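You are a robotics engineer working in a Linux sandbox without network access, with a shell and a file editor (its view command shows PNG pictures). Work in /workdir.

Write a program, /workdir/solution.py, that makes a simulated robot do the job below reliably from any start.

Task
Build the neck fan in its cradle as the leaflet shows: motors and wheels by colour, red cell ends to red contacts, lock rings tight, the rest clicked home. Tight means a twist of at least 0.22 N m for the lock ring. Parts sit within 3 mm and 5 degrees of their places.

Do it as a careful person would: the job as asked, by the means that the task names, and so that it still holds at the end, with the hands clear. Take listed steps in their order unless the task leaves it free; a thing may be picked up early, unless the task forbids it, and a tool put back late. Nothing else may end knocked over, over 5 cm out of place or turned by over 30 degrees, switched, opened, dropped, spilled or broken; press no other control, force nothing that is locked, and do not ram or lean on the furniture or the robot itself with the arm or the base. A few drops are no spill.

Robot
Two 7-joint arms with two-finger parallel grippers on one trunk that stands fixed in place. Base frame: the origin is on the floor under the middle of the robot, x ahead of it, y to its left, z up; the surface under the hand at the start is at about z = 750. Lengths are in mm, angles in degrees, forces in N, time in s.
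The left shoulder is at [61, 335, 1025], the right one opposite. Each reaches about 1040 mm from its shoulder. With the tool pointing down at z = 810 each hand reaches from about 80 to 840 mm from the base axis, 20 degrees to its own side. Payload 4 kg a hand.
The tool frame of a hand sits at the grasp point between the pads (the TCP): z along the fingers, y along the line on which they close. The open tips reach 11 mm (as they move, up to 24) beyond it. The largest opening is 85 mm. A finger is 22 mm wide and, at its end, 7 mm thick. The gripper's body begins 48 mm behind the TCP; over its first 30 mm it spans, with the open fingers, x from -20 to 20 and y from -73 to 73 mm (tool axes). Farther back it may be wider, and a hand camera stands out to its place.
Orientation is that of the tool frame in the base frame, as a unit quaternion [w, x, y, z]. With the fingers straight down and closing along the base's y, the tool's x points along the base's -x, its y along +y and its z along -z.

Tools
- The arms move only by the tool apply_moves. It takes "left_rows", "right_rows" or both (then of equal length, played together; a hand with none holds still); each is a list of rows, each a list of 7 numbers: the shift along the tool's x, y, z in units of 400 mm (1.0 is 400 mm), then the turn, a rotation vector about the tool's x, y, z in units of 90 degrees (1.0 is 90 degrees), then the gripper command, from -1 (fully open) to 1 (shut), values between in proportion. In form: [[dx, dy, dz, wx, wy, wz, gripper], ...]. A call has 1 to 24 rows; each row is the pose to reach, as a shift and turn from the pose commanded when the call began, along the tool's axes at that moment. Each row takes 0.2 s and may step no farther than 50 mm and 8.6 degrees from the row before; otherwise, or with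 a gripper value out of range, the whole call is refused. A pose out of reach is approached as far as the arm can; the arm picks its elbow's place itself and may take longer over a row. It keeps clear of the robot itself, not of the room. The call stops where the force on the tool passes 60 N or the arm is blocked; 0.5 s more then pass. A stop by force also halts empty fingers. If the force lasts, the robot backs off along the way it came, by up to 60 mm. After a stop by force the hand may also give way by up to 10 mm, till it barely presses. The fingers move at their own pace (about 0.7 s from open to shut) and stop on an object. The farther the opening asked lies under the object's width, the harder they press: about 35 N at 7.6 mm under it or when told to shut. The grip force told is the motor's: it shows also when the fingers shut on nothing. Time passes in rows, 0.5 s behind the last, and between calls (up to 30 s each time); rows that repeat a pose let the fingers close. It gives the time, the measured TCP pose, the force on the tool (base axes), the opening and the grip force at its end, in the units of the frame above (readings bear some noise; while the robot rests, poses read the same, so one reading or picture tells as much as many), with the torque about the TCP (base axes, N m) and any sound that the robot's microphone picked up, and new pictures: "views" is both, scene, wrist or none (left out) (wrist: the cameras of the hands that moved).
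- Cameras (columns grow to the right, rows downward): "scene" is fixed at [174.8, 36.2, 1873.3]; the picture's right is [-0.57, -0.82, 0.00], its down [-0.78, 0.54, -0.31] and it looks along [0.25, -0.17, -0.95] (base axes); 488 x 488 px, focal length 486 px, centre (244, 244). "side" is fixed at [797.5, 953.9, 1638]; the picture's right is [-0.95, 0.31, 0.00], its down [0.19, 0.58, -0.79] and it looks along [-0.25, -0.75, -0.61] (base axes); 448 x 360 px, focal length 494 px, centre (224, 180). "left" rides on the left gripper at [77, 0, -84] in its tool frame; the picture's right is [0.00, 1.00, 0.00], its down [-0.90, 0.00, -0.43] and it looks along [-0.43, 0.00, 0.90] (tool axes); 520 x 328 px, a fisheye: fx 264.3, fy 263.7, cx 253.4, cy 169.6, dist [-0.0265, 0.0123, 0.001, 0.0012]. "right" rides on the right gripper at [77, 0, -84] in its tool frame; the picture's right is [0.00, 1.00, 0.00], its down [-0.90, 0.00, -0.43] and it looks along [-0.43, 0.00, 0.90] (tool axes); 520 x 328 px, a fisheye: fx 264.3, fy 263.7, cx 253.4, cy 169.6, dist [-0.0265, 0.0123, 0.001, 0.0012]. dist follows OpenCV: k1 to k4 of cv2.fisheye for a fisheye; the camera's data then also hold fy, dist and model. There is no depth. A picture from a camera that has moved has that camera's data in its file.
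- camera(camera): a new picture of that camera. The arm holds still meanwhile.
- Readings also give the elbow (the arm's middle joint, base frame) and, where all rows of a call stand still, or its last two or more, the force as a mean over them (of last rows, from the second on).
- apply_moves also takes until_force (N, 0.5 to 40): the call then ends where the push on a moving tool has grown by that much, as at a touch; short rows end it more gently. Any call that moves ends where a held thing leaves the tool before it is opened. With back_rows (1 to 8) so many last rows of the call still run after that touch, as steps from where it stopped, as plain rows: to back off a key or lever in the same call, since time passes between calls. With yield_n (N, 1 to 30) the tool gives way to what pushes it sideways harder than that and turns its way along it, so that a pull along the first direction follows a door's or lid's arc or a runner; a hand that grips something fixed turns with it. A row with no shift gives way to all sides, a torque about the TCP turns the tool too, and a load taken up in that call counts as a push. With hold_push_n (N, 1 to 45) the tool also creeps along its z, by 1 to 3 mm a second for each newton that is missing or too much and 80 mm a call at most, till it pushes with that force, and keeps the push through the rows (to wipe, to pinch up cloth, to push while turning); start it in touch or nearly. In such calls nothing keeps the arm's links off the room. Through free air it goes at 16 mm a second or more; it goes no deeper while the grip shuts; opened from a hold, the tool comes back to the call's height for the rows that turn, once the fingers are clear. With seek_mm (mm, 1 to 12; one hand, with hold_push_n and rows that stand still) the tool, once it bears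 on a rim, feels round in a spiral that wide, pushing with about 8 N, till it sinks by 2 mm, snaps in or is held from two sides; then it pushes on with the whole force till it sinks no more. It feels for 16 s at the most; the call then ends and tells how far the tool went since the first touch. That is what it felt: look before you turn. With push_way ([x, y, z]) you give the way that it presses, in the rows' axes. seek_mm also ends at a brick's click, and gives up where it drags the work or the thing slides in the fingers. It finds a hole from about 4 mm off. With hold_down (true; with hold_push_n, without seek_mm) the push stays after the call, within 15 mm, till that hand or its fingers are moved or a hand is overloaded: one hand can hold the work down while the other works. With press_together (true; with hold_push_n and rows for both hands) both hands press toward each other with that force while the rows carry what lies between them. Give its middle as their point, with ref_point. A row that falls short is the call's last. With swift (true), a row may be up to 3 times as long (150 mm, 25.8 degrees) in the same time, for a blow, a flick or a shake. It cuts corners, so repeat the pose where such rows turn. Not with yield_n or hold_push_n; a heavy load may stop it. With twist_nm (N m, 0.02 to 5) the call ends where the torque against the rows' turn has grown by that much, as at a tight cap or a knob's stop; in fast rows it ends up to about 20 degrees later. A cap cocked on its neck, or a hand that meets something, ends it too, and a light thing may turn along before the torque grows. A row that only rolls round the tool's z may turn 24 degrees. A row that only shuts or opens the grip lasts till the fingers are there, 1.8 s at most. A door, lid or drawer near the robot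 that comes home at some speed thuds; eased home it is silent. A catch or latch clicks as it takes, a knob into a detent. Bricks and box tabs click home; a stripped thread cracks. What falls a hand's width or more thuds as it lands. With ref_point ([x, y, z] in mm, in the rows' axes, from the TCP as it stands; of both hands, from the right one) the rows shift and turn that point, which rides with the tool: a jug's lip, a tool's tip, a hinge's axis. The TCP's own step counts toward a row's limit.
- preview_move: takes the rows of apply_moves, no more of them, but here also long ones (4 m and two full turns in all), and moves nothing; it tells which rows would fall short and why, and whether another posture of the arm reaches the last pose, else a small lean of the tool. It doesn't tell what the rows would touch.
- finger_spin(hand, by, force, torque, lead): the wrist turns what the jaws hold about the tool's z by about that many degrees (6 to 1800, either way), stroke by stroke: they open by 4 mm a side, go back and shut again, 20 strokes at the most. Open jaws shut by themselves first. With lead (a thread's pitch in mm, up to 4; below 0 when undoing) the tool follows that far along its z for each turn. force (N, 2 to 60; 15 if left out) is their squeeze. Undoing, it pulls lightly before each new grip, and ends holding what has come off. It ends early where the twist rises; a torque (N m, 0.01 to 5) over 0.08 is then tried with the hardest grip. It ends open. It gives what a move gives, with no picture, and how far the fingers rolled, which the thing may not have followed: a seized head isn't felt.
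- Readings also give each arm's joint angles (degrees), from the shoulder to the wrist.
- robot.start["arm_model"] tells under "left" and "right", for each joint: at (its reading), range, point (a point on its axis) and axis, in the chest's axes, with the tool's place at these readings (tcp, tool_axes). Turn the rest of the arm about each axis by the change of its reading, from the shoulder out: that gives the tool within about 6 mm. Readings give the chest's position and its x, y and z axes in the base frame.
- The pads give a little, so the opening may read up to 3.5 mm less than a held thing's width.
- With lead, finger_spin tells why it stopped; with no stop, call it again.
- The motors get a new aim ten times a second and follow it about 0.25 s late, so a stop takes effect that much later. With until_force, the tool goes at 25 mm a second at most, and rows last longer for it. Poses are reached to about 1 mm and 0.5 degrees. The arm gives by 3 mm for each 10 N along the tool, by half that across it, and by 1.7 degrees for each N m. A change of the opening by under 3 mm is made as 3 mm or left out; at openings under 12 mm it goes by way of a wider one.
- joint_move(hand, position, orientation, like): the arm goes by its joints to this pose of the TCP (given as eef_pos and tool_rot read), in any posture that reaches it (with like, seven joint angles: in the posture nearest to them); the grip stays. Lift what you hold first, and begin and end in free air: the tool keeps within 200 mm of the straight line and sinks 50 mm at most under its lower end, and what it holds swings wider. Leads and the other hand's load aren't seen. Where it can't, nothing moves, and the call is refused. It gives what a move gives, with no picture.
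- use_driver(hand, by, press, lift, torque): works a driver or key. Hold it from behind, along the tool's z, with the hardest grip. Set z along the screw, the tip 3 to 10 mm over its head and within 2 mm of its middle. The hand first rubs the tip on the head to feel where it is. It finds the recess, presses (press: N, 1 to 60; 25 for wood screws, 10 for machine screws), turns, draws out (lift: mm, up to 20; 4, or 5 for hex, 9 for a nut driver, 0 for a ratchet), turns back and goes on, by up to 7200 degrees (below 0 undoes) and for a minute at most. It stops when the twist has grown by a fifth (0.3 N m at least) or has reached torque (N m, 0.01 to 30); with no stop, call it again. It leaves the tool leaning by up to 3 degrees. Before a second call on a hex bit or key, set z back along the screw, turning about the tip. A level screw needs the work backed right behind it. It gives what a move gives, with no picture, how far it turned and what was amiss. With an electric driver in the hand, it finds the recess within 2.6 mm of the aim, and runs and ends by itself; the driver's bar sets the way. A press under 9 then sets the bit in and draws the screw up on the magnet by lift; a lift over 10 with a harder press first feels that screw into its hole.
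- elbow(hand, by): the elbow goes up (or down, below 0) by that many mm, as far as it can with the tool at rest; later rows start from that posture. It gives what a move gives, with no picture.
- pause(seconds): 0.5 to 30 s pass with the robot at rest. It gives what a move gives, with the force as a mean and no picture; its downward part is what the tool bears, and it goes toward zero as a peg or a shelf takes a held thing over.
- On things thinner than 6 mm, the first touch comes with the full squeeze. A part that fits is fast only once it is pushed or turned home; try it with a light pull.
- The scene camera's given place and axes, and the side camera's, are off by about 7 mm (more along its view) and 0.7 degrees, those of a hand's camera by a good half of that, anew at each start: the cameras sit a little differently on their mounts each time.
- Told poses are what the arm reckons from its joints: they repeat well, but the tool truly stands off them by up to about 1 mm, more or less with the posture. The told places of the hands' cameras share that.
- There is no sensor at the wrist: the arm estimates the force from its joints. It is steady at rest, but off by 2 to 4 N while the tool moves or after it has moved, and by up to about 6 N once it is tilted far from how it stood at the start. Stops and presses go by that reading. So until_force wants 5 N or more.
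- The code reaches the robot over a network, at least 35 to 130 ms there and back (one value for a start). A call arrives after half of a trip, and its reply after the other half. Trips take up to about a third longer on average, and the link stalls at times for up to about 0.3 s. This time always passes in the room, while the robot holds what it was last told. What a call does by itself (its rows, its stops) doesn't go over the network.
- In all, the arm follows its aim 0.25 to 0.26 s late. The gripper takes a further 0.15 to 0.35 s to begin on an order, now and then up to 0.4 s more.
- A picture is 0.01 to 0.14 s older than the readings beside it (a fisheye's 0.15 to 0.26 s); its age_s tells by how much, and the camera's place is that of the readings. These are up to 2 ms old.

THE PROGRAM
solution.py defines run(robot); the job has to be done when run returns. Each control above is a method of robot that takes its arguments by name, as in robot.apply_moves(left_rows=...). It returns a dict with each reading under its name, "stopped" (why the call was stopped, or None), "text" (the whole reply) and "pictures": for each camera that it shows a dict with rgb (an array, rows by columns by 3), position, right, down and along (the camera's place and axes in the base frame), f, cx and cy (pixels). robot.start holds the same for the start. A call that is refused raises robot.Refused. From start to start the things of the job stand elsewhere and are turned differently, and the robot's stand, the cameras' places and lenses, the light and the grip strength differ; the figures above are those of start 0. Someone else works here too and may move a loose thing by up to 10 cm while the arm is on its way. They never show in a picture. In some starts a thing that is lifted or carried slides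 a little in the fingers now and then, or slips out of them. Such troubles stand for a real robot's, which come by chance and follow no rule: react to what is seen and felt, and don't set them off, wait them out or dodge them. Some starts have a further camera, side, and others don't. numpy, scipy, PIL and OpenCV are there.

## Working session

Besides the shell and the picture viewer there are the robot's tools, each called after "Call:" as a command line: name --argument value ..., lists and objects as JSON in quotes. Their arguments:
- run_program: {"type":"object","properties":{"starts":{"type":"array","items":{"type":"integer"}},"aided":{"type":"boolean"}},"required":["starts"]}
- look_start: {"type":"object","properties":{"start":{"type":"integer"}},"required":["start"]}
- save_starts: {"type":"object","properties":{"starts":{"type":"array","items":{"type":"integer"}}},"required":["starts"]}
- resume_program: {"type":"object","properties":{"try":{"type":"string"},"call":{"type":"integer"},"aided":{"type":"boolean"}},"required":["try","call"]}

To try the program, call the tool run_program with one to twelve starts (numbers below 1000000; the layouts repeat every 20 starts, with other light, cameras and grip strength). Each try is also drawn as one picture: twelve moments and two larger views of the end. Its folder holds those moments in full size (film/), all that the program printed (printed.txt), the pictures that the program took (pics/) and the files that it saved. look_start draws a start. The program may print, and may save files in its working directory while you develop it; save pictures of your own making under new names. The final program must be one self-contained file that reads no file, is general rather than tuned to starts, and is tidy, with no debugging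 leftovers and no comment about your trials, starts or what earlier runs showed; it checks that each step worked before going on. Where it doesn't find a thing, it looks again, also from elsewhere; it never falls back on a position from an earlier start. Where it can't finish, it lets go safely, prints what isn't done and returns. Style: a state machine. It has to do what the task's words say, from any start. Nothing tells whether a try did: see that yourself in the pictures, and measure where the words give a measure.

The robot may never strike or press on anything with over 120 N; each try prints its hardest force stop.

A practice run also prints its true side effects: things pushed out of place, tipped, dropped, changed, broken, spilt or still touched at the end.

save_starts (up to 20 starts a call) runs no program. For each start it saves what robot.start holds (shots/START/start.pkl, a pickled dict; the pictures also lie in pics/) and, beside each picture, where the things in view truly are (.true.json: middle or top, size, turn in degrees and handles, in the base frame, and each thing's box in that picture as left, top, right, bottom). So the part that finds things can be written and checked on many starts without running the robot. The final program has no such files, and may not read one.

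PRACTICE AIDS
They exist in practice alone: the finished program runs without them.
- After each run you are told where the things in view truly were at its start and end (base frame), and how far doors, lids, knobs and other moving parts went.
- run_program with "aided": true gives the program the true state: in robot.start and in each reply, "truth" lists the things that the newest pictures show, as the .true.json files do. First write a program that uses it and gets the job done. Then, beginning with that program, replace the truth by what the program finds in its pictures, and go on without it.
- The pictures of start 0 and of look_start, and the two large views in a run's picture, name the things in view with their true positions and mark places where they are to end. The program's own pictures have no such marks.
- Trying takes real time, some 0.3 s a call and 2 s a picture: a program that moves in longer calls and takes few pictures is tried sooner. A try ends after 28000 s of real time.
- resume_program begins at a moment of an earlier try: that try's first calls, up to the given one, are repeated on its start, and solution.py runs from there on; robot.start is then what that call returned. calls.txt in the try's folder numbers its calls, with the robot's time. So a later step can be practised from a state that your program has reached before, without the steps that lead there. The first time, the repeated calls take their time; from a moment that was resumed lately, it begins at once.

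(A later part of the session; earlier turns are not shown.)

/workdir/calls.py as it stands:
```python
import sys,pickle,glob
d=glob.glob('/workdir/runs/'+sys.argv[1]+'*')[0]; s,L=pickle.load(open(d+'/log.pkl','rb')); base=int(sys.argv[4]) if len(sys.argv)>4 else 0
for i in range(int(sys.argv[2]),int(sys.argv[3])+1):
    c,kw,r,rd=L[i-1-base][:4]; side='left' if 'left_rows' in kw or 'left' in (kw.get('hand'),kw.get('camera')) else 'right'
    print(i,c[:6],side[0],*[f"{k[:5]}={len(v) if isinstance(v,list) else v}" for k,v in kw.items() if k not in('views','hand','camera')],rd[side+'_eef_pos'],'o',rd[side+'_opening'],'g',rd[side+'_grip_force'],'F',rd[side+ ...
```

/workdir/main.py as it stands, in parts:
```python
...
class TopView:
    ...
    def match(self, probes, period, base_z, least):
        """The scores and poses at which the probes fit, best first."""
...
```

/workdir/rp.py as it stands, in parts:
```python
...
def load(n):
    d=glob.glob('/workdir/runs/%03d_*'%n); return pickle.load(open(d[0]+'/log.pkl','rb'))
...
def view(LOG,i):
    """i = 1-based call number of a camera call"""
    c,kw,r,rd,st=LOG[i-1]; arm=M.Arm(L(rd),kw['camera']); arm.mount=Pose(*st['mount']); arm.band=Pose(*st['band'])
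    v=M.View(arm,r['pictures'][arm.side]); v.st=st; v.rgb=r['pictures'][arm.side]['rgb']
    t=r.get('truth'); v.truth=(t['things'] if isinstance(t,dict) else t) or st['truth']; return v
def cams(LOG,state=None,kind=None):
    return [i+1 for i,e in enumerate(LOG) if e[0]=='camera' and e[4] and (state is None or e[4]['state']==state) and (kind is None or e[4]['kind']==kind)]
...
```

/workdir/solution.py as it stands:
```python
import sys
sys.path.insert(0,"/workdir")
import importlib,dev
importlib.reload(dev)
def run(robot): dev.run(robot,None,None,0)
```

Call:
run_program --starts '[60,61,62,63,64,65,66,67,68,69]' --aided true

```text
start 60: the program ran to its end; ended at 685 s after 452 calls; force stops 0; side effects: none; picture: runs/039_start60/film.png
truly, at the start (base frame, mm): intake grille middle [389.0, -331.0, 759.0], turned 127.0 degrees; intake grille middle [647.0, 219.0, 759.0], turned -109.0 degrees; red motor middle [344.0, -202.0, 761.0], turned 113.0 degrees; blue motor middle [373.0, -39.0, 761.0], turned 66.0 degrees; red blower wheel middle [364.0, -470.0, 761.0], turned -49.0 degrees; blue blower wheel middle [527.0, 72.0, 761.0], turned 113.0 degrees; lock ring middle [683.0, -420.0, 758.0], turned -35.0 degrees; lock ring middle [536.0, 309.0, 758.0], turned 178.0 degrees; battery cell middle [646.0, -317.0, 763.0], turned -77.0 degrees; battery cell middle [695.0, 37.0, 759.0], turned 110.0 degrees; arm cover middle [536.0, -444.0, 759.0], turned 88.0 degrees; arm cover middle [427.0, 176.0, 759.0], turned -108.0 degrees; switch board middle [345.0, 361.0, 764.0], turned 148.0 degrees; switch cover middle [386.0, -594.0, 759.0], turned 139.0 degrees; cell rest middle [645.0, 59.0, 754.0], turned 23.0 degrees; cell rest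 middle [646.0, -317.0, 754.0], turned 13.0 degrees
truly, at the end (base frame, mm): intake grille middle [618.0, -225.0, 792.0], turned 174.0 degrees; intake grille middle [481.0, -225.0, 792.0], turned -111.0 degrees; blue motor middle [618.0, -225.0, 780.0], turned 65.0 degrees; red blower wheel middle [482.0, -225.0, 786.0], turned 26.0 degrees; blue blower wheel middle [618.0, -225.0, 786.0], turned 113.0 degrees; lock ring middle [618.0, -225.0, 787.0], turned 24.0 degrees; lock ring middle [482.0, -225.0, 787.0], turned 152.0 degrees; battery cell middle [618.0, -141.0, 772.0], turned 0.0 degrees; battery cell middle [482.0, -141.0, 772.0], turned -180.0 degrees; arm cover middle [618.0, -141.0, 776.0], turned -180.0 degrees; arm cover middle [482.0, -141.0, 776.0], turned -180.0 degrees; switch board middle [550.0, -21.0, 780.0], turned -180.0 degrees; switch cover middle [550.0, -21.0, 781.0], turned -180.0 degrees; cell rest middle [646.0, -316.0, 754.0], turned 13.0 degrees
The neck fan is built.

start 61: the program ran to its end; ended at 1078 s after 707 calls; force stops 0; side effects: none; picture: runs/039_start61/film.png
truly, at the start (base frame, mm): intake grille middle [500.0, -385.0, 759.0], turned 12.0 degrees; intake grille middle [404.0, 369.0, 759.0], turned 142.0 degrees; red motor middle [348.0, -21.0, 761.0], turned 77.0 degrees; blue motor middle [336.0, 174.0, 761.0], turned -169.0 degrees; red blower wheel middle [327.0, -223.0, 761.0], turned 40.0 degrees; blue blower wheel middle [387.0, 211.0, 761.0], turned -84.0 degrees; lock ring middle [583.0, -339.0, 758.0], turned -82.0 degrees; lock ring middle [660.0, 342.0, 758.0], turned 30.0 degrees; battery cell middle [492.0, -138.0, 759.0], turned 108.0 degrees; battery cell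 middle [564.0, 216.0, 763.0], turned -89.0 degrees; arm cover middle [561.0, -242.0, 759.0], turned -83.0 degrees; arm cover middle [508.0, 397.0, 759.0], turned -3.0 degrees; switch board middle [263.0, 152.0, 764.0], turned -171.0 degrees; switch cover middle [733.0, -221.0, 759.0], turned 120.0 degrees; cell rest middle [524.0, 220.0, 754.0], turned -8.0 degrees; neck band middle [550.0, 21.0, 772.0], turned 0.0 degrees
truly, at the end (base frame, mm): intake grille middle [618.0, -74.0, 792.0], turned 89.0 degrees; intake grille middle [482.0, -75.0, 792.0], turned 141.0 degrees; red motor middle [482.0, -75.0, 780.0], turned 56.0 degrees; blue motor middle [618.0, -74.0, 780.0], turned -153.0 degrees; red blower wheel middle [482.0, -75.0, 786.0], turned 71.0 degrees; blue blower wheel middle [618.0, -74.0, 786.0], turned -71.0 degrees; lock ring middle [618.0, -74.0, 787.0], turned -19.0 degrees; lock ring middle [482.0, -75.0, 787.0], turned 18.0 degrees; battery cell middle [618.0, 10.0, 772.0], turned 0.0 degrees; battery cell middle [482.0, 9.0, 772.0], turned 1.0 degrees; arm cover middle [482.0, 9.0, 776.0], turned 0.0 degrees; arm cover middle [618.0, 10.0, 776.0], turned -180.0 degrees; switch board middle [549.0, 129.0, 780.0], turned -180.0 degrees; switch cover middle [549.0, 129.0, 781.0], turned -180.0 degrees; cell rest middle [560.0, -165.0, 754.0], turned 0.0 degrees; cell rest middle [524.0, 220.0, 754.0], turned -8.0 degrees
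The neck fan is built.

start 62: the program ran to its end; ended at 773 s after 509 calls; force stops 0; side effects: none; picture: runs/039_start62/film.png
truly, at the start (base frame, mm): intake grille middle [585.0, -379.0, 759.0], turned -20.0 degrees; intake grille middle [774.0, 272.0, 759.0], turned 125.0 degrees; red motor middle [331.0, 8.0, 761.0], turned -52.0 degrees; blue motor middle [657.0, 172.0, 761.0], turned 79.0 degrees; red blower wheel middle [318.0, -92.0, 761.0], turned 39.0 degrees; blue blower wheel middle [413.0, 336.0, 761.0], turned 147.0 degrees; lock ring middle [500.0, -286.0, 758.0], turned -15.0 degrees; lock ring middle [642.0, 400.0, 758.0], turned -79.0 degrees; battery cell middle [545.0, -171.0, 763.0], turned -91.0 degrees; battery cell middle [600.0, 252.0, 759.0], turned -143.0 degrees; arm cover middle [387.0, -471.0, 759.0], turned 58.0 degrees; arm cover middle [363.0, 88.0, 759.0], turned 173.0 degrees; switch board middle [361.0, 196.0, 764.0], turned 40.0 degrees; switch cover middle [360.0, -317.0, 759.0], turned 95.0 degrees; cell rest middle [560.0, 215.0, 754.0], turned 0.0 degrees; neck band middle [550.0, 21.0, 772.0], turned 0.0 degrees
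truly, at the end (base frame, mm): intake grille middle [618.0, -74.0, 792.0], turned 41.0 degrees; intake grille middle [482.0, -76.0, 792.0], turned 140.0 degrees; red motor middle [482.0, -75.0, 780.0], turned -52.0 degrees; blue motor middle [618.0, -75.0, 780.0], turned 45.0 degrees; red blower wheel middle [482.0, -75.0, 786.0], turned 39.0 degrees; blue blower wheel middle [618.0, -75.0, 786.0], turned 145.0 degrees; lock ring middle [618.0, -75.0, 787.0], turned 33.0 degrees; lock ring middle [482.0, -75.0, 787.0], turned -92.0 degrees; battery cell middle [482.0, 9.0, 772.0], turned 1.0 degrees; battery cell middle [618.0, 9.0, 772.0], turned 1.0 degrees; arm cover middle [482.0, 9.0, 776.0], turned -180.0 degrees; arm cover middle [618.0, 9.0, 776.0], turned -180.0 degrees; switch board middle [549.0, 129.0, 780.0], turned 1.0 degrees; switch cover middle [549.0, 129.0, 781.0], turned -180.0 degrees; cell rest middle [545.0, -171.0, 754.0], turned -1.0 degrees; cell rest middle [560.0, 215.0, 754.0], turned 0.0 degrees
The neck fan is built.

start 63: the program ran to its end; ended at 706 s after 577 calls; force stops 0; side effects: none; picture: runs/039_start63/film.png
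truly, at the start (base frame, mm): intake grille middle [752.0, -456.0, 759.0], turned -176.0 degrees; intake grille middle [633.0, 289.0, 759.0], turned 3.0 degrees; red motor middle [420.0, -304.0, 761.0], turned -119.0 degrees; blue motor middle [311.0, -16.0, 761.0], turned -74.0 degrees; red blower wheel middle [435.0, -367.0, 761.0], turned -19.0 degrees; blue blower wheel middle [324.0, 61.0, 761.0], turned -58.0 degrees; lock ring middle [482.0, -456.0, 758.0], turned 134.0 degrees; lock ring middle [529.0, 169.0, 758.0], turned 175.0 degrees; battery cell middle [571.0, -410.0, 761.0], turned -163.0 degrees; battery cell middle [471.0, 44.0, 759.0], turned 74.0 degrees; arm cover middle [770.0, -339.0, 759.0], turned 7.0 degrees; arm cover middle [336.0, -136.0, 759.0], turned -36.0 degrees; switch board middle [627.0, 156.0, 764.0], turned -77.0 degrees; switch cover middle [380.0, -482.0, 759.0], turned -162.0 degrees; cell rest middle [557.0, -362.0, 754.0], turned -23.0 degrees; cell rest middle [560.0, 65.0, 754.0], turned 0.0 degrees
truly, at the end (base frame, mm): intake grille middle [752.0, -456.0, 759.0], turned -176.0 degrees; intake grille middle [633.0, 289.0, 759.0], turned 3.0 degrees; red motor middle [483.0, -227.0, 780.0], turned -136.0 degrees; blue motor middle [618.0, -225.0, 780.0], turned -76.0 degrees; red blower wheel middle [433.0, -363.0, 761.0], turned -35.0 degrees; blue blower wheel middle [324.0, 61.0, 761.0], turned -58.0 degrees; lock ring middle [482.0, -456.0, 758.0], turned 134.0 degrees; lock ring middle [529.0, 169.0, 758.0], turned 175.0 degrees; battery cell middle [571.0, -410.0, 761.0], turned -163.0 degrees; battery cell middle [471.0, 44.0, 759.0], turned 74.0 degrees; arm cover middle [770.0, -339.0, 759.0], turned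 7.0 degrees; arm cover middle [336.0, -136.0, 759.0], turned -36.0 degrees; switch board middle [627.0, 156.0, 764.0], turned -77.0 degrees; switch cover middle [380.0, -482.0, 759.0], turned -162.0 degrees; cell rest middle [557.0, -362.0, 754.0], turned -23.0 degrees; cell rest middle [560.0, 65.0, 754.0], turned 0.0 degrees
Not done: red wheel (red side), blue wheel (blue side), intake grille (red side), intake grille (blue side), lock ring (red side), lock ring (blue side), cell (red side), cell (blue side), arm cover (red side), arm cover (blue side), switch board (nape), switch cover (nape)

start 64: the program ran to its end; ended at 807 s after 559 calls; force stops 0; side effects: none; picture: runs/039_start64/film.png
truly, at the start (base frame, mm): intake grille middle [332.0, -283.0, 759.0], turned 144.0 degrees; intake grille middle [352.0, 13.0, 759.0], turned 127.0 degrees; red motor middle [411.0, -54.0, 761.0], turned -29.0 degrees; blue motor middle [387.0, 135.0, 761.0], turned 42.0 degrees; red blower wheel middle [552.0, -316.0, 761.0], turned -157.0 degrees; blue blower wheel middle [426.0, 225.0, 761.0], turned -45.0 degrees; lock ring middle [672.0, -445.0, 758.0], turned -151.0 degrees; lock ring middle [553.0, 373.0, 758.0], turned 162.0 degrees; battery cell middle [535.0, -186.0, 759.0], turned 96.0 degrees; battery cell middle [581.0, 163.0, 761.0], turned 49.0 degrees; arm cover middle [653.0, -317.0, 759.0], turned -79.0 degrees; arm cover middle [704.0, 330.0, 759.0], turned -127.0 degrees; switch board middle [407.0, 463.0, 764.0], turned 99.0 degrees; switch cover middle [388.0, -149.0, 759.0], turned -40.0 degrees; cell rest middle [532.0, 203.0, 754.0], turned -14.0 degrees; cell rest middle [560.0, -215.0, 754.0], turned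 0.0 degrees
truly, at the end (base frame, mm): intake grille middle [482.0, -125.0, 792.0], turned 174.0 degrees; intake grille middle [618.0, -124.0, 792.0], turned 157.0 degrees; red motor middle [482.0, -125.0, 780.0], turned -12.0 degrees; blue motor middle [618.0, -124.0, 780.0], turned 58.0 degrees; red blower wheel middle [482.0, -125.0, 786.0], turned -112.0 degrees; blue blower wheel middle [618.0, -124.0, 786.0], turned -29.0 degrees; lock ring middle [618.0, -124.0, 787.0], turned -81.0 degrees; lock ring middle [482.0, -125.0, 787.0], turned 153.0 degrees; battery cell middle [618.0, -40.0, 773.0], turned 1.0 degrees; battery cell middle [482.0, -41.0, 772.0], turned 1.0 degrees; arm cover middle [618.0, -40.0, 776.0], turned 0.0 degrees; arm cover middle [482.0, -41.0, 776.0], turned -180.0 degrees; switch board middle [549.0, 79.0, 780.0], turned 1.0 degrees; switch cover middle [549.0, 79.0, 781.0], turned 0.0 degrees; cell rest middle [560.0, -215.0, 754.0], turned 0.0 degrees; cell rest middle [532.0, 204.0, 754.0], turned -14.0 degrees
The neck fan is built.

start 65: the program ran to its end; ended at 742 s after 492 calls; force stops 0; side effects: none; picture: runs/039_start65/film.png
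truly, at the start (base frame, mm): intake grille middle [287.0, -307.0, 759.0], turned -53.0 degrees; intake grille middle [366.0, 253.0, 759.0], turned -63.0 degrees; red motor middle [412.0, -271.0, 761.0], turned 55.0 degrees; blue motor middle [376.0, 186.0, 761.0], turned -110.0 degrees; red blower wheel middle [367.0, -176.0, 761.0], turned -96.0 degrees; blue blower wheel middle [515.0, 294.0, 761.0], turned -10.0 degrees; lock ring middle [540.0, -384.0, 758.0], turned 0.0 degrees; lock ring middle [544.0, 403.0, 758.0], turned 45.0 degrees; battery cell middle [620.0, -274.0, 759.0], turned -89.0 degrees; battery cell middle [633.0, 161.0, 759.0], turned 139.0 degrees; arm cover middle [688.0, -387.0, 759.0], turned 97.0 degrees; arm cover middle [354.0, 1.0, 759.0], turned -77.0 degrees; switch board middle [312.0, 358.0, 764.0], turned -68.0 degrees; switch cover middle [382.0, -443.0, 759.0], turned -82.0 degrees; cell rest middle [560.0, -215.0, 754.0], turned 0.0 degrees; cell rest middle [560.0, 165.0, 754.0], turned 0.0 degrees
truly, at the end (base frame, mm): intake grille middle [618.0, -124.0, 792.0], turned 69.0 degrees; intake grille middle [483.0, -126.0, 792.0], turned -47.0 degrees; red motor middle [482.0, -125.0, 780.0], turned 84.0 degrees; blue motor middle [618.0, -125.0, 780.0], turned -95.0 degrees; red blower wheel middle [482.0, -125.0, 786.0], turned -80.0 degrees; blue blower wheel middle [618.0, -125.0, 786.0], turned -39.0 degrees; lock ring middle [618.0, -125.0, 787.0], turned 67.0 degrees; lock ring middle [482.0, -125.0, 787.0], turned 17.0 degrees; battery cell middle [618.0, -41.0, 772.0], turned 1.0 degrees; battery cell middle [482.0, -41.0, 772.0], turned -180.0 degrees; arm cover middle [618.0, -41.0, 776.0], turned -180.0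 degrees; arm cover middle [482.0, -41.0, 776.0], turned 1.0 degrees; switch board middle [549.0, 79.0, 780.0], turned 1.0 degrees; switch cover middle [549.0, 79.0, 781.0], turned 0.0 degrees; cell rest middle [560.0, -215.0, 754.0], turned 0.0 degrees; cell rest middle [560.0, 165.0, 754.0], turned 0.0 degrees
The neck fan is built.

start 66: the program ran to its end; ended at 669 s after 452 calls; force stops 0; side effects: none; picture: runs/039_start66/film.png
truly, at the start (base frame, mm): intake grille middle [511.0, -466.0, 759.0], turned 84.0 degrees; intake grille middle [332.0, 24.0, 759.0], turned 64.0 degrees; red motor middle [414.0, -213.0, 761.0], turned -175.0 degrees; blue motor middle [397.0, 185.0, 761.0], turned -144.0 degrees; red blower wheel middle [317.0, -248.0, 761.0], turned -109.0 degrees; blue blower wheel middle [463.0, 148.0, 761.0], turned 111.0 degrees; lock ring middle [689.0, -348.0, 758.0], turned -121.0 degrees; lock ring middle [551.0, 314.0, 758.0], turned 158.0 degrees; battery cell middle [703.0, -264.0, 762.0], turned 96.0 degrees; battery cell middle [627.0, 168.0, 759.0], turned -75.0 degrees; arm cover middle [494.0, -335.0, 759.0], turned -89.0 degrees; arm cover middle [646.0, 347.0, 759.0], turned 33.0 degrees; switch board middle [429.0, 370.0, 764.0], turned -88.0 degrees; switch cover middle [346.0, -381.0, 759.0], turned 60.0 degrees; neck band middle [550.0, -79.0, 772.0], turned 0.0 degrees; cell rest middle [560.0, 115.0, 754.0], turned 0.0 degrees
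truly, at the end (base frame, mm): intake grille middle [482.0, -175.0, 792.0], turned 157.0 degrees; intake grille middle [618.0, -176.0, 792.0], turned 80.0 degrees; red motor middle [482.0, -175.0, 780.0], turned -145.0 degrees; blue motor middle [618.0, -175.0, 780.0], turned -143.0 degrees; red blower wheel middle [482.0, -175.0, 786.0], turned -78.0 degrees; blue blower wheel middle [618.0, -175.0, 786.0], turned 126.0 degrees; lock ring middle [618.0, -175.0, 787.0], turned -75.0 degrees; lock ring middle [482.0, -175.0, 787.0], turned 148.0 degrees; battery cell middle [482.0, -91.0, 772.0], turned 0.0 degrees; battery cell middle [618.0, -91.0, 773.0], turned 0.0 degrees; arm cover middle [618.0, -91.0, 776.0], turned 0.0 degrees; arm cover middle [482.0, -91.0, 776.0], turned 0.0 degrees; switch board middle [550.0, 29.0, 780.0], turned -180.0 degrees; switch cover middle [550.0, 29.0, 781.0], turned 0.0 degrees; cell rest middle [651.0, -268.0, 754.0], turned 6.0 degrees; cell rest middle [560.0, 115.0, 754.0], turned 0.0 degrees
The neck fan is built.

start 67: the program ran to its end; ended at 1618 s after 1021 calls; force stops 0; side effects: none; picture: runs/039_start67/film.png
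truly, at the start (base frame, mm): intake grille middle [792.0, -417.0, 759.0], turned -23.0 degrees; intake grille middle [365.0, -78.0, 759.0], turned 89.0 degrees; red motor middle [410.0, -226.0, 761.0], turned -79.0 degrees; blue motor middle [441.0, 79.0, 761.0], turned 112.0 degrees; red blower wheel middle [454.0, -381.0, 761.0], turned -84.0 degrees; blue blower wheel middle [359.0, 85.0, 761.0], turned 175.0 degrees; lock ring middle [551.0, -417.0, 758.0], turned 90.0 degrees; lock ring middle [546.0, 204.0, 758.0], turned -85.0 degrees; battery cell middle [655.0, -321.0, 759.0], turned -52.0 degrees; battery cell middle [499.0, 78.0, 759.0], turned 177.0 degrees; arm cover middle [430.0, -595.0, 759.0], turned 98.0 degrees; arm cover middle [434.0, 255.0, 759.0], turned 133.0 degrees; switch board middle [328.0, 293.0, 764.0], turned -94.0 degrees; switch cover middle [379.0, -367.0, 759.0], turned 69.0 degrees; cell rest middle [560.0, -315.0, 754.0], turned 0.0 degrees; neck band middle [550.0, -129.0, 772.0], turned 0.0 degrees
truly, at the end (base frame, mm): intake grille middle [792.0, -417.0, 759.0], turned -23.0 degrees; intake grille middle [365.0, -78.0, 759.0], turned 89.0 degrees; red motor middle [482.0, -225.0, 780.0], turned -50.0 degrees; blue motor middle [618.0, -225.0, 780.0], turned 36.0 degrees; red blower wheel middle [482.0, -225.0, 786.0], turned -25.0 degrees; blue blower wheel middle [347.0, 39.0, 761.0], turned 1.0 degrees; lock ring middle [551.0, -417.0, 758.0], turned 90.0 degrees; lock ring middle [546.0, 204.0, 758.0], turned -85.0 degrees; battery cell middle [655.0, -321.0, 759.0], turned -52.0 degrees; battery cell middle [499.0, 78.0, 759.0], turned 177.0 degrees; arm cover middle [430.0, -595.0, 759.0], turned 98.0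 degrees; arm cover middle [434.0, 255.0, 759.0], turned 133.0 degrees; switch board middle [328.0, 293.0, 764.0], turned -94.0 degrees; switch cover middle [379.0, -367.0, 759.0], turned 69.0 degrees; cell rest middle [560.0, -315.0, 754.0], turned 0.0 degrees; cell rest middle [560.0, 65.0, 754.0], turned 0.0 degrees
Not done: blue motor (blue side) is fast but not at its height, blue wheel (blue side), intake grille (red side), intake grille (blue side), lock ring (red side), lock ring (blue side), cell (red side), cell (blue side), arm cover (red side), arm cover (blue side), switch board (nape), switch cover (nape)

start 68: the program ran to its end; ended at 724 s after 471 calls; force stops 0; side effects: none; picture: runs/039_start68/film.png
truly, at the start (base frame, mm): intake grille middle [315.0, -342.0, 759.0], turned -98.0 degrees; intake grille middle [662.0, 164.0, 759.0], turned 88.0 degrees; red motor middle [424.0, -185.0, 761.0], turned -97.0 degrees; blue motor middle [371.0, 84.0, 761.0], turned 132.0 degrees; red blower wheel middle [335.0, -209.0, 761.0], turned -148.0 degrees; blue blower wheel middle [539.0, 235.0, 761.0], turned -96.0 degrees; lock ring middle [496.0, -382.0, 758.0], turned 70.0 degrees; lock ring middle [602.0, 411.0, 758.0], turned 45.0 degrees; battery cell middle [597.0, -225.0, 763.0], turned -95.0 degrees; battery cell middle [567.0, 150.0, 763.0], turned -88.0 degrees; arm cover middle [718.0, -286.0, 759.0], turned -22.0 degrees; arm cover middle [351.0, 422.0, 759.0], turned -100.0 degrees; switch board middle [647.0, 276.0, 764.0], turned 155.0 degrees; switch cover middle [499.0, -470.0, 759.0], turned -137.0 degrees; cell rest middle [567.0, 150.0, 754.0], turned 2.0 degrees; neck band middle [550.0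, -29.0, 772.0], turned 0.0 degrees
truly, at the end (base frame, mm): intake grille middle [618.0, -125.0, 792.0], turned -39.0 degrees; intake grille middle [482.0, -126.0, 792.0], turned 28.0 degrees; blue motor middle [618.0, -125.0, 780.0], turned 133.0 degrees; red blower wheel middle [482.0, -125.0, 786.0], turned -132.0 degrees; blue blower wheel middle [618.0, -125.0, 786.0], turned -82.0 degrees; lock ring middle [618.0, -125.0, 787.0], turned 132.0 degrees; lock ring middle [482.0, -125.0, 787.0], turned 17.0 degrees; battery cell middle [618.0, -41.0, 772.0], turned 1.0 degrees; battery cell middle [482.0, -41.0, 772.0], turned 0.0 degrees; arm cover middle [618.0, -41.0, 776.0], turned 0.0 degrees; arm cover middle [482.0, -41.0, 776.0], turned -180.0 degrees; switch board middle [549.0, 79.0, 780.0], turned -180.0 degrees; switch cover middle [549.0, 79.0, 781.0], turned -180.0 degrees; cell rest middle [597.0, -225.0, 754.0], turned -5.0 degrees
The neck fan is built.

start 69: the program ran to its end; ended at 676 s after 455 calls; force stops 0; side effects: none; picture: runs/039_start69/film.png
truly, at the start (base frame, mm): intake grille middle [364.0, -389.0, 759.0], turned -14.0 degrees; intake grille middle [380.0, 315.0, 759.0], turned -98.0 degrees; red motor middle [350.0, -238.0, 761.0], turned -89.0 degrees; blue motor middle [425.0, 156.0, 761.0], turned -24.0 degrees; red blower wheel middle [546.0, -292.0, 761.0], turned -63.0 degrees; blue blower wheel middle [397.0, 219.0, 761.0], turned 71.0 degrees; lock ring middle [720.0, -426.0, 758.0], turned -2.0 degrees; lock ring middle [557.0, 343.0, 758.0], turned 12.0 degrees; battery cell middle [631.0, -275.0, 759.0], turned 154.0 degrees; battery cell middle [552.0, 235.0, 759.0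], turned -139.0 degrees; arm cover middle [346.0, -37.0, 759.0], turned -53.0 degrees; arm cover middle [630.0, 264.0, 759.0], turned -6.0 degrees; switch board middle [262.0, 43.0, 764.0], turned -98.0 degrees; switch cover middle [497.0, -427.0, 759.0], turned 136.0 degrees; cell rest middle [560.0, -215.0, 754.0], turned 0.0 degrees; cell rest middle [560.0, 165.0, 754.0], turned 0.0 degrees
truly, at the end (base frame, mm): intake grille middle [618.0, -125.0, 792.0], turned 62.0 degrees; intake grille middle [482.0, -125.0, 792.0], turned -98.0 degrees; blue motor middle [618.0, -125.0, 780.0], turned -23.0 degrees; red blower wheel middle [482.0, -125.0, 786.0], turned -18.0 degrees; blue blower wheel middle [618.0, -125.0, 786.0], turned 70.0 degrees; lock ring middle [618.0, -125.0, 787.0], turned 59.0 degrees; lock ring middle [482.0, -125.0, 787.0], turned -3.0 degrees; battery cell middle [482.0, -41.0, 772.0], turned 0.0 degrees; battery cell middle [618.0, -41.0, 772.0], turned 0.0 degrees; arm cover middle [618.0, -41.0, 776.0], turned 0.0 degrees; arm cover middle [482.0, -41.0, 776.0], turned 0.0 degrees; switch board middle [550.0, 79.0, 780.0], turned 1.0 degrees; switch cover middle [550.0, 79.0, 781.0], turned -180.0 degrees; cell rest middle [560.0, -215.0, 754.0], turned 0.0 degrees; cell rest middle [560.0, 165.0, 754.0], turned 0.0 degrees
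The neck fan is built.
```

```bash
cd /workdir; grep -v '^  fit 1\|^plan\|^carry\|^align\|^grasp\|^inspect' runs/039_start63/trace.txt | sed -n '2,62p' | cut -c1-165
```

```text
survey #0 t=0
  calib left q 0.86 band [549.54, -129.23, -0.11] mount [0.18, -1.28, 3.58] [-0.33, 0.29, -0.33]
     #32 right hand out of reach, approached as far as the arm can: row 1
     #49 right hand out of reach, approached as far as the arm can: row 1
  calib right q 0.87 band [549.6, -128.56, 0.06] mount [-2.32, -0.15, 5.56] [0.49, 0.03, 0.34]
  parts red motor 422,-302 0.98 | blue motor 312,-15 0.99 | red wheel 435,-368 1.00 | blue wheel 325,61 1.00 | intake grille 633,289 1.00 | intake grille 751,-454 1.
==  red motor (red side) right cost 0.50 from [422.0, -302.0, 750.0, -0.0] gy 180.0 goal [-68.0, -96.0, 11.0, 45.0, -0.0]
  fit 2 [419.71, -303.19, 750.0, 0.0, 0.0] q 0.77 TRUE [420.0, -304.0, 761.0] y-119.0 t0 z[750.0, 771.0]
  opening 14.80 held [-0.28, 0.0, -38.4, -180.0, 0.34]
  held fit moved [0.06, -0.06, 0.0] q 0.92 TRUE moved [0.1, 0.8, 0.0] tilt 0
  band [549.37, -128.77, 0.07] 
insert #62 t=103
     #64 stopped in row 1 (right hand): the held thing left the tool; the commanded pose is now the measured one
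recover #64 t=104
check #65 t=106
    pushed [1.72, 1.55, -1.94] load [-3.2, 1.3, 32.9] clicks 0
==  blue motor (blue side) right cost 1.42 from [312.0, -15.0, 750.0, -0.0] gy 225.0 goal [68.0, -96.0, 11.0, -0.0, -0.0]
  fit 2 [310.56, -16.49, 750.0, -0.0, 0.0] q 0.80 TRUE [311.0, -16.0, 761.0] y-74.0 t0 z[750.0, 771.0]
  opening 14.80 held [0.77, 0.0, -38.8, 135.0, 0.19]
  held fit moved [0.29, -0.13, 0.0] q 0.93 TRUE moved [-0.2, 0.5, 0.3] tilt 1
  band [549.58, -128.76, 0.12] 
insert #90 t=133
    descended err [0.3, -0.32, -0.2]
     #97 heard: snap
    pushed [0.34, -0.21, -1.41] load [-1.6, -2.2, 12.8] clicks 1
check #100 t=142
    touch [-0.59, -0.08, -0.44]
==  red wheel (red side) right cost 0.51 from [435.0, -368.0, 750.0, -0.0] gy 180.0 goal [-68.0, -96.0, 17.0, 45.0, -0.0]
  fit 2 [434.37, -366.21, 750.0, 0.0, 0.0] q 0.82 TRUE [435.0, -367.0, 761.0] y-19.0 t0 z[750.0, 772.0]
  opening 23.70 held [-0.1, 0.0, -35.8, -180.0, -0.23]
  held fit moved [0.0, -0.13, 0.0] q 0.91 TRUE moved [-0.3, 0.3, 0.1] tilt 0
  band [549.37, -128.82, 0.13] 
insert #117 t=161
    descended err [0.19, 0.83, 0.1]
    touch [0.91, 0.11, 14.1]
set_down #125 t=170
    touch [435.0, -366.1, 785.9]
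==  red wheel (red side) right cost 0.51 from [434.0, -366.0, 750.0, 0.0] gy 180.0 goal [-68.0, -96.0, 17.0, 45.0, -0.0]
  fit 2 [434.93, -365.82, 750.0, 0.0, -0.0] q 0.84 TRUE [435.0, -366.0, 761.0] y-20.0 t0 z[750.0, 772.0]
  opening 23.70 held [-0.13, 0.0, -36.2, -180.0, -0.0]
  held fit moved [-0.1, -0.1, 0.0] q 0.92 TRUE moved [-0.1, 0.2, 0.3] tilt 0
  band [549.5, -128.66, 0.14] 
insert #140 t=188
    descended err [-0.35, -0.04, 0.6]
    touch [1.59, -0.12, 11.71]
set_down #150 t=199
    touch [435.2, -365.7, 785.7]
==  red wheel (red side) right cost 0.51 from [435.0, -366.0, 750.0, 0.0] gy 180.0 goal [-68.0, -96.0, 17.0, 45.0, -0.0]
  fit 2 [434.93, -365.32, 750.0, 0.0, -0.0] q 0.84 TRUE [435.0, -366.0, 761.0] y-21.0 t0 z[750.0, 772.0]
  opening 23.70 held [-0.16, 0.0, -35.7, -180.0, 0.11]
  held fit moved [-0.17, -0.04, 0.0] q 0.92 TRUE moved [0.3, 0.6, 0.1] tilt 0
  band [548.99, -128.91, -0.03] 
insert #167 t=219
    descended err [-0.5, -0.21, 0.31]
    touch [-0.47, -0.09, 13.31]
set_down #175 t=228
    touch [434.6, -365.7, 785.5]
==  red wheel (red side) right cost 0.50 from [435.0, -365.0, 750.0, 0.0] gy 180.0 goal [-68.0, -96.0, 17.0, 45.0, -0.0]
  fit 2 [435.17, -365.59, 750.0, 0.0, -0.0] q 0.83 TRUE [435.0, -366.0, 761.0] y-21.0 t0 z[750.0, 772.0]
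  opening 23.70 held [-0.27, 0.0, -36.8, -180.0, 0.0]
  held fit moved [-0.09, -0.12, 0.0] q 0.93 TRUE moved [-0.2, 0.3, -0.2] tilt 0
```

```bash
cd /workdir && awk '/== +blue motor/{f=1} f' runs/039_start67/trace.txt | grep -v '^  fit 1\|^plan\|^carry\|^align\|^grasp\|^inspect' | sed -n '1,24p' | cut -c1-165; echo ...; awk '/== +blue wheel/{f=1} f' runs/039_start67/trace.txt | grep -v '^  fit 1\|^plan\|^carry\|^align\|^grasp\|^inspect' | sed -n '1,26p' | cut -c1-165
```

```text
==  blue motor (blue side) right cost 3.76 from [441.0, 80.0, 750.0, -0.0] gy 225.0 goal [68.0, -96.0, 11.0, -75.0, -0.0]
  fit 2 [443.04, 78.03, 750.0, 0.0, 0.0] q 0.61 TRUE [441.0, 79.0, 761.0] y112.0 t0 z[750.0, 771.0]
  opening 14.90 held [-0.06, 0.0, -39.1, 135.0, 0.06]
  held fit moved [-0.14, 0.23, -0.0] q 0.82 TRUE moved [0.9, -0.4, 0.2] tilt 0
  band [550.57, -130.41, -0.12] 
insert #94 t=133
    descended err [-0.07, -0.19, -0.5]
    touch [0.27, 0.4, 1.7]
     #105 heard: snap
    pushed [0.72, 0.22, 0.3] load [-2.5, -1.7, 17.5] clicks 1
check #109 t=147
    touch [0.32, 0.95, 2.56]
    pushed [0.42, 0.85, 2.36] load [-4.9, -2.1, 36.2] clicks 1
    touch [0.42, -0.35, 2.36]
    pushed [0.32, -0.45, 2.16] load [-6.2, -2.0, 34.0] clicks 1
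==  red wheel (red side) right cost 0.53 from [455.0, -384.0, 750.0, -0.0] gy 165.0 goal [-68.0, -96.0, 17.0, 60.0, -0.0]
  fit 2 [454.57, -383.01, 750.0, 0.0, -0.0] q 0.73 TRUE [454.0, -381.0, 761.0] y-84.0 t0 z[750.0, 772.0]
  opening 23.50 held [0.97, 0.0, -36.3, -165.0, 0.29]
  held fit moved [-0.59, 0.33, -0.0] q 0.81 TRUE moved [-0.4, -1.5, 0.2] tilt 0
  band [551.26, -130.83, -0.16] 
insert #155 t=192
    descended err [-0.02, -0.03, -0.4]
    touch [0.47, 0.07, 1.2]
check #162 t=203
...
==  blue wheel (blue side) right cost 3.76 from [358.0, 85.0, 750.0, -0.0] gy 240.0 goal [68.0, -96.0, 17.0, -90.0, -0.0]
  fit 2 [360.89, 84.66, 750.0, -0.0, -0.0] q 0.72 TRUE [359.0, 85.0, 761.0] y175.0 t0 z[750.0, 772.0]
  opening 23.50 held [0.46, 0.0, -36.8, 120.0, 0.01]
  held fit moved [-0.14, 0.34, 0.0] q 0.73 TRUE moved [1.3, -0.3, -0.2] tilt 1
  band [550.55, -130.32, -0.13] 
insert #186 t=232
    descended err [-0.07, 0.14, -0.2]
    touch [-0.05, -0.29, 6.21]
check #193 t=239
    touch [0.26, -0.33, 3.46]
    stir 3.50
    touch [-0.84, -0.23, 3.16]
    stir 4.50
    touch [-0.94, -1.23, 3.46]
    stir 5.50
    touch [-0.64, -1.03, 3.56]
hunt #215 t=271
  leads [[618.0, -226.0], [361.0, 85.0]]
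identify #242 t=303
  lie at [618.0, -226.0] 3 floors [750.0, 758.0, 766.0, 774.0, 790.0] -> [619.2, -226.3, 789.2] tilt 2 q 0.81 col 1.00 TRUE [618.0, -225.0, 787.0] y101.0 t0 z[776.0,
rescue #248 t=313
  pinch True width 23.73 opening 23.50 at [619.0, -227.0, 814.0, 145.0, -0.0] tilt 1 risk 0.00
  way right cost 11.60 grip [619.0, -227.0, 814.0, 145.0, -0.0] release [350.0, 38.0, 750.0, -128.0, -0.0] tilt 0
    touch [349.9, 37.9, 787.8]
hunt #264 t=368
  leads [[350.0, 38.0]]
```

```bash
cd /workdir && python calls.py 039_start63 61 84 | cut -c1-130; python - <<'E'
import rp
s,L=rp.pickle.load(open('runs/039_start63/log.pkl','rb'))
c=rp.cams(L,'align','red wheel')[0]; v=rp.view(L,c); print([(t['name'],t['centre'],t['tilt'],t['foot_top_z']) for t in v.truth if 'motor' in t['name']])
E
cat > feel.py <<'E'
"""bias of the fingertip feel: last height felt for each part that ended in its seat"""
import glob,re,sys,json,numpy as np
for d in sorted(x for p in sys.argv[1:] for x in glob.glob(f'runs/{p}*')):
    out=[];st=None;last=None;head=None
    for l in open(d+'/trace.txt').read().split('\n')+['plan #']:
        if l.startswith('=='): head=l
        m=re.match(r'(\w+) #',l)
        if m:
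            if st=='check' and m[1]=='plan' and last is not None:
                w=head[4:].split(' cost')[0].split(); k=[x for x in w if x in('motor','wheel','grille','ring','cell','cover','board')][0]
                out.append(f"{k[:2]}{'R' if w[-1]=='right' else 'L'}{last:.1f}")
            st=m[1]; last=None
        m=re.match(r'    (touch|pushed) (\[.*?\])',l)
        if m and st=='check': last=json.loads(m[2])[2]
    print(d[9:].replace('start',''),' '.join(out))
E
python feel.py 035 037 039
```

```text
61 apply_ r right=11 [481.3, -224.7, 836.8] o 14.8 g 34.2 F [-0.6, 1.2, 1.4] 
62 camera r [481.3, -224.7, 836.8] o 14.8 g 34.2 F [-0.6, 1.2, 1.4] 
63 apply_ r right=1 until=7.0 [480.8, -224.7, 823.3] o 6.0 g 1.9 F [-2.0, 1.0, 1.2] 
64 apply_ r right=1 until=7.0 [480.8, -224.7, 823.5] o 0.0 g 28.1 F [-1.7, 1.4, 1.5] stopped in row 1 (right hand): the held thing
65 apply_ r right=1 [480.9, -224.7, 823.5] o 20.8 g 0.0 F [-1.6, 1.4, 1.5] 
66 apply_ r right=1 [480.4, -224.5, 830.3] o 20.8 g 0.2 F [-2.2, 1.8, -0.8] 
67 apply_ r right=1 [480.3, -224.5, 830.3] o 0.0 g 27.5 F [-2.3, 1.8, -0.7] 
68 apply_ r right=1 [481.7, -224.8, 824.5] o 0.0 g 28.0 F [-1.7, 1.7, 1.4] 
69 apply_ r right=1 until=7.0 [481.6, -224.6, 812.4] o 0.0 g 28.2 F [-2.3, 1.6, 5.9] 
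70 apply_ r right=1 [481.8, -224.4, 812.4] o 0.0 g 27.4 F [-3.5, 1.4, 11.5] 
71 apply_ r right=1 [482.7, -223.4, 812.3] o 0.0 g 28.2 F [-2.8, 3.1, 15.6] 
72 apply_ r right=1 [482.9, -223.2, 812.2] o 0.0 g 28.1 F [-4.2, 2.8, 21.0] 
73 apply_ r right=1 [483.0, -223.0, 812.2] o 0.0 g 28.1 F [-4.1, 2.4, 25.0] 
74 apply_ r right=1 [483.1, -223.1, 812.2] o 0.0 g 28.0 F [-4.8, 2.4, 28.9] 
75 apply_ r right=1 [483.2, -223.0, 812.1] o 0.0 g 27.7 F [-4.9, 3.0, 34.3] 
76 apply_ r right=1 [482.4, -223.6, 812.3] o 0.0 g 27.9 F [-3.0, 1.4, 16.4] 
77 apply_ r right=1 [481.2, -224.7, 812.4] o 0.0 g 27.4 F [-2.0, 0.4, 6.9] 
78 apply_ r right=1 [480.5, -224.2, 812.4] o 0.0 g 28.0 F [-0.4, -0.6, 3.1] 
79 apply_ r right=2 [479.9, -224.1, 858.8] o 0.0 g 28.0 F [-2.7, 0.8, 0.3] 
80 apply_ r right=8 [322.3, -82.8, 849.9] o 85.2 g 0.0 F [-0.8, -0.2, -0.6] 
81 camera r [322.3, -82.8, 849.9] o 85.2 g 0.0 F [-0.8, -0.2, -0.6] 
82 apply_ r right=5 [311.8, -15.4, 808.7] o 29.2 g 0.1 F [-1.2, 0.9, 2.0] 
83 camera r [311.8, -15.4, 808.7] o 29.2 g 0.1 F [-1.2, 0.9, 2.0] 
84 apply_ r right=1 until=7.0 [310.0, -17.5, 794.7] o 29.2 g 0.0 F [-0.4, -1.4, 1.3] 
[('red motor', [484.0, -228.0, 780.0], 75, [765.0, 795.0]), ('blue motor', [618.0, -225.0, 780.0], 0, [769.0, 790.0])]
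45 moR0.5 moR0.5 whR-0.0 whR0.2 grR0.6 riR0.6 coR0.7 coR0.4 coR0.8
47 moR0.3 moR0.5 whR-0.1 whR0.2 grR0.3 grR0.4 riR0.5 riR0.5 ceR-0.4 ceR0.1 coR0.6 coR0.7
50 moR0.2 moR0.3 whR-0.2 whR0.1 grL1.5 grR0.2 riL1.2 riR0.2 ceL0.8 coL1.0 coR0.5
51 moR-0.0 whR-0.3 whR-0.4 grL0.4 riL0.3 ceR-0.6 coR0.2
52 moR0.6 moR0.6 whR0.2 whR-0.0 grR0.4
53 moR-0.0 moR-0.1 whR-0.4 whR-0.6 grR-0.2 grR-0.1 riR-0.1 riL-0.1 ceL-0.8 coL-0.2 coR0.2
54 moR0.1 moR-0.1 whR-0.3 whR-0.5 grR-0.2 riR-0.0 coL-0.1 coR-0.0 coR0.2
55 moR-0.1 moR0.2 whR-0.7 whR-0.6 grR-0.1 riR0.2 coL-0.4 coR0.2
56 moR-0.1 moL0.2 whR-0.7 whL-0.1 grL0.1 riL0.2
57 moR-0.5 whR-0.7 whR-0.9 grL-0.4 riR-0.5 ceL-0.3 coR-0.5
1023 moR0.2 moR0.4 whR-0.4 whR-0.2 grR-0.0 grR-0.0 riR0.1 riR0.2 coR0.2 coR-0.1
21 whR-0.9 whL-0.6 grL-0.0 riR-0.3 coR-0.4 coL-0.1
30 moR0.3 moR0.1 whR-0.3 whR-0.4 grR-0.1 grR0.2 riL-0.1 riR0.3 coL0.1 coR0.3
35 moR0.3 whR-0.6 whR-0.4 grR-0.1 grL0.4 coR-0.0 coL0.4 coR0.2
38 moR-0.2 whR-0.9 whL-0.8 riL0.1
43 moR-0.4 whR-0.8 whR-1.1 grR-0.6 riR-0.4 riR-0.1
56 moL0.4 whR-0.6 whL-0.1 grL0.1 grR-0.4 riL0.5 riR-0.3 ceR-0.3 coL0.3
58 moR0.1 moL0.3 whR-0.4 whL-0.2 grL0.1 grR0.2 riR0.2 riR0.2 ceL-0.1 ceR-0.1 coR0.2 coL0.4 coR0.3
59 moR-0.1 moR-0.1 whR-0.6 whL-0.2 grL0.2 riR-0.1 ceR-0.5 ceL-0.2 coR-0.1 coL0.1
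60 moR0.4 moR0.4 whR-0.3 whR-0.0 grL1.0 riR0.6 ceR-0.2 coR0.5 coR0.7
61 moR0.3 moR0.2 whR-0.2 whR-0.0 grR0.3 riL0.5 ceL-0.5 coR0.3 coR0.3
62 moR0.1 whR-0.6 whL-0.4 grR-0.1 riL0.3 riR0.2 ceR-0.7 ceL-0.3 coR0.2 coR0.4
63 moR-1.9 moR-0.4
64 moR0.1 whR-0.6 whR-0.3 grR-0.1 grR-0.1 riL0.4 riR0.1 coL0.1 coR-0.1 coL0.3
65 moR0.2 moR0.1 whR-0.4 whR-0.1 riL0.3 riR0.6 ceR-0.2 coR0.3 coR0.1
66 moR-0.2 whR-0.4 whR-0.5 grR-0.1 coR-0.0 coL0.1
67 moR1.4 moR2.2 whR0.9
68 moR-0.1 moR-0.1 whR-0.3 whR-0.4 grR0.1 grL0.6 ceR-0.5 coL0.6 coR0.1 coR0.4
69 moR-0.0 whR-0.6 whR-0.2 grR-0.0 grL0.2 coR0.1 coL0.4
```

```bash
cd /workdir; ls; wc -l src/*.py; cat build.sh res.sh; ls runs | tail -15
```

```text
G.pkl
G1.pkl
__pycache__
bak
band0.py
band1.py
build.sh
cal.pkl
calls.py
cam0.py
col0.py
col1.py
dev.py
drops.py
ed.py
ex0.py
ex1.py
exp.py
feel.py
fit0.py
gen.py
held.pkl
ident.pkl
lastv.py
lay.py
lib0.py
main.py
mos.py
optm.py
parts0.py
pics
posts.py
res.sh
resc.pkl
rp.py
runs
shots
solution.py
src
start0
summ.py
swiv.py
t_cal.py
t_detect.py
t_held.py
t_ident.py
t_plan.py
t_resc.py
tab.py
tr.sh
v
  187 src/a_geometry.py
  166 src/b_things.py
  306 src/c_vision.py
  182 src/d_arm.py
  270 src/e_plan.py
  609 src/f_machine.py
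 1720 total
#!/bin/sh
cd /workdir && cat src/[a-z]_*.py > main.py
#!/bin/sh
# res.sh [rundir call state] : writes the dev solution.py ; INJ='lambda seat,rng: ...' throws parts
cd /workdir; ./build.sh; R=None
if [ -n "$1" ]; then R="(\"$(basename runs/$1*)\",$2,\"$3\")"; fi
printf 'import sys\nsys.path.insert(0,"/workdir")\nimport importlib,dev\nimportlib.reload(dev)\ndef run(robot): dev.run(robot,%s,%s,%s)\n' "$R" "${INJ:-None}" "${SEED:-0}" > solution.py
037_start43
037_start56
037_start58
037_start59
038_start53
039_start60
039_start61
039_start62
039_start63
039_start64
039_start65
039_start66
039_start67
039_start68
039_start69
```

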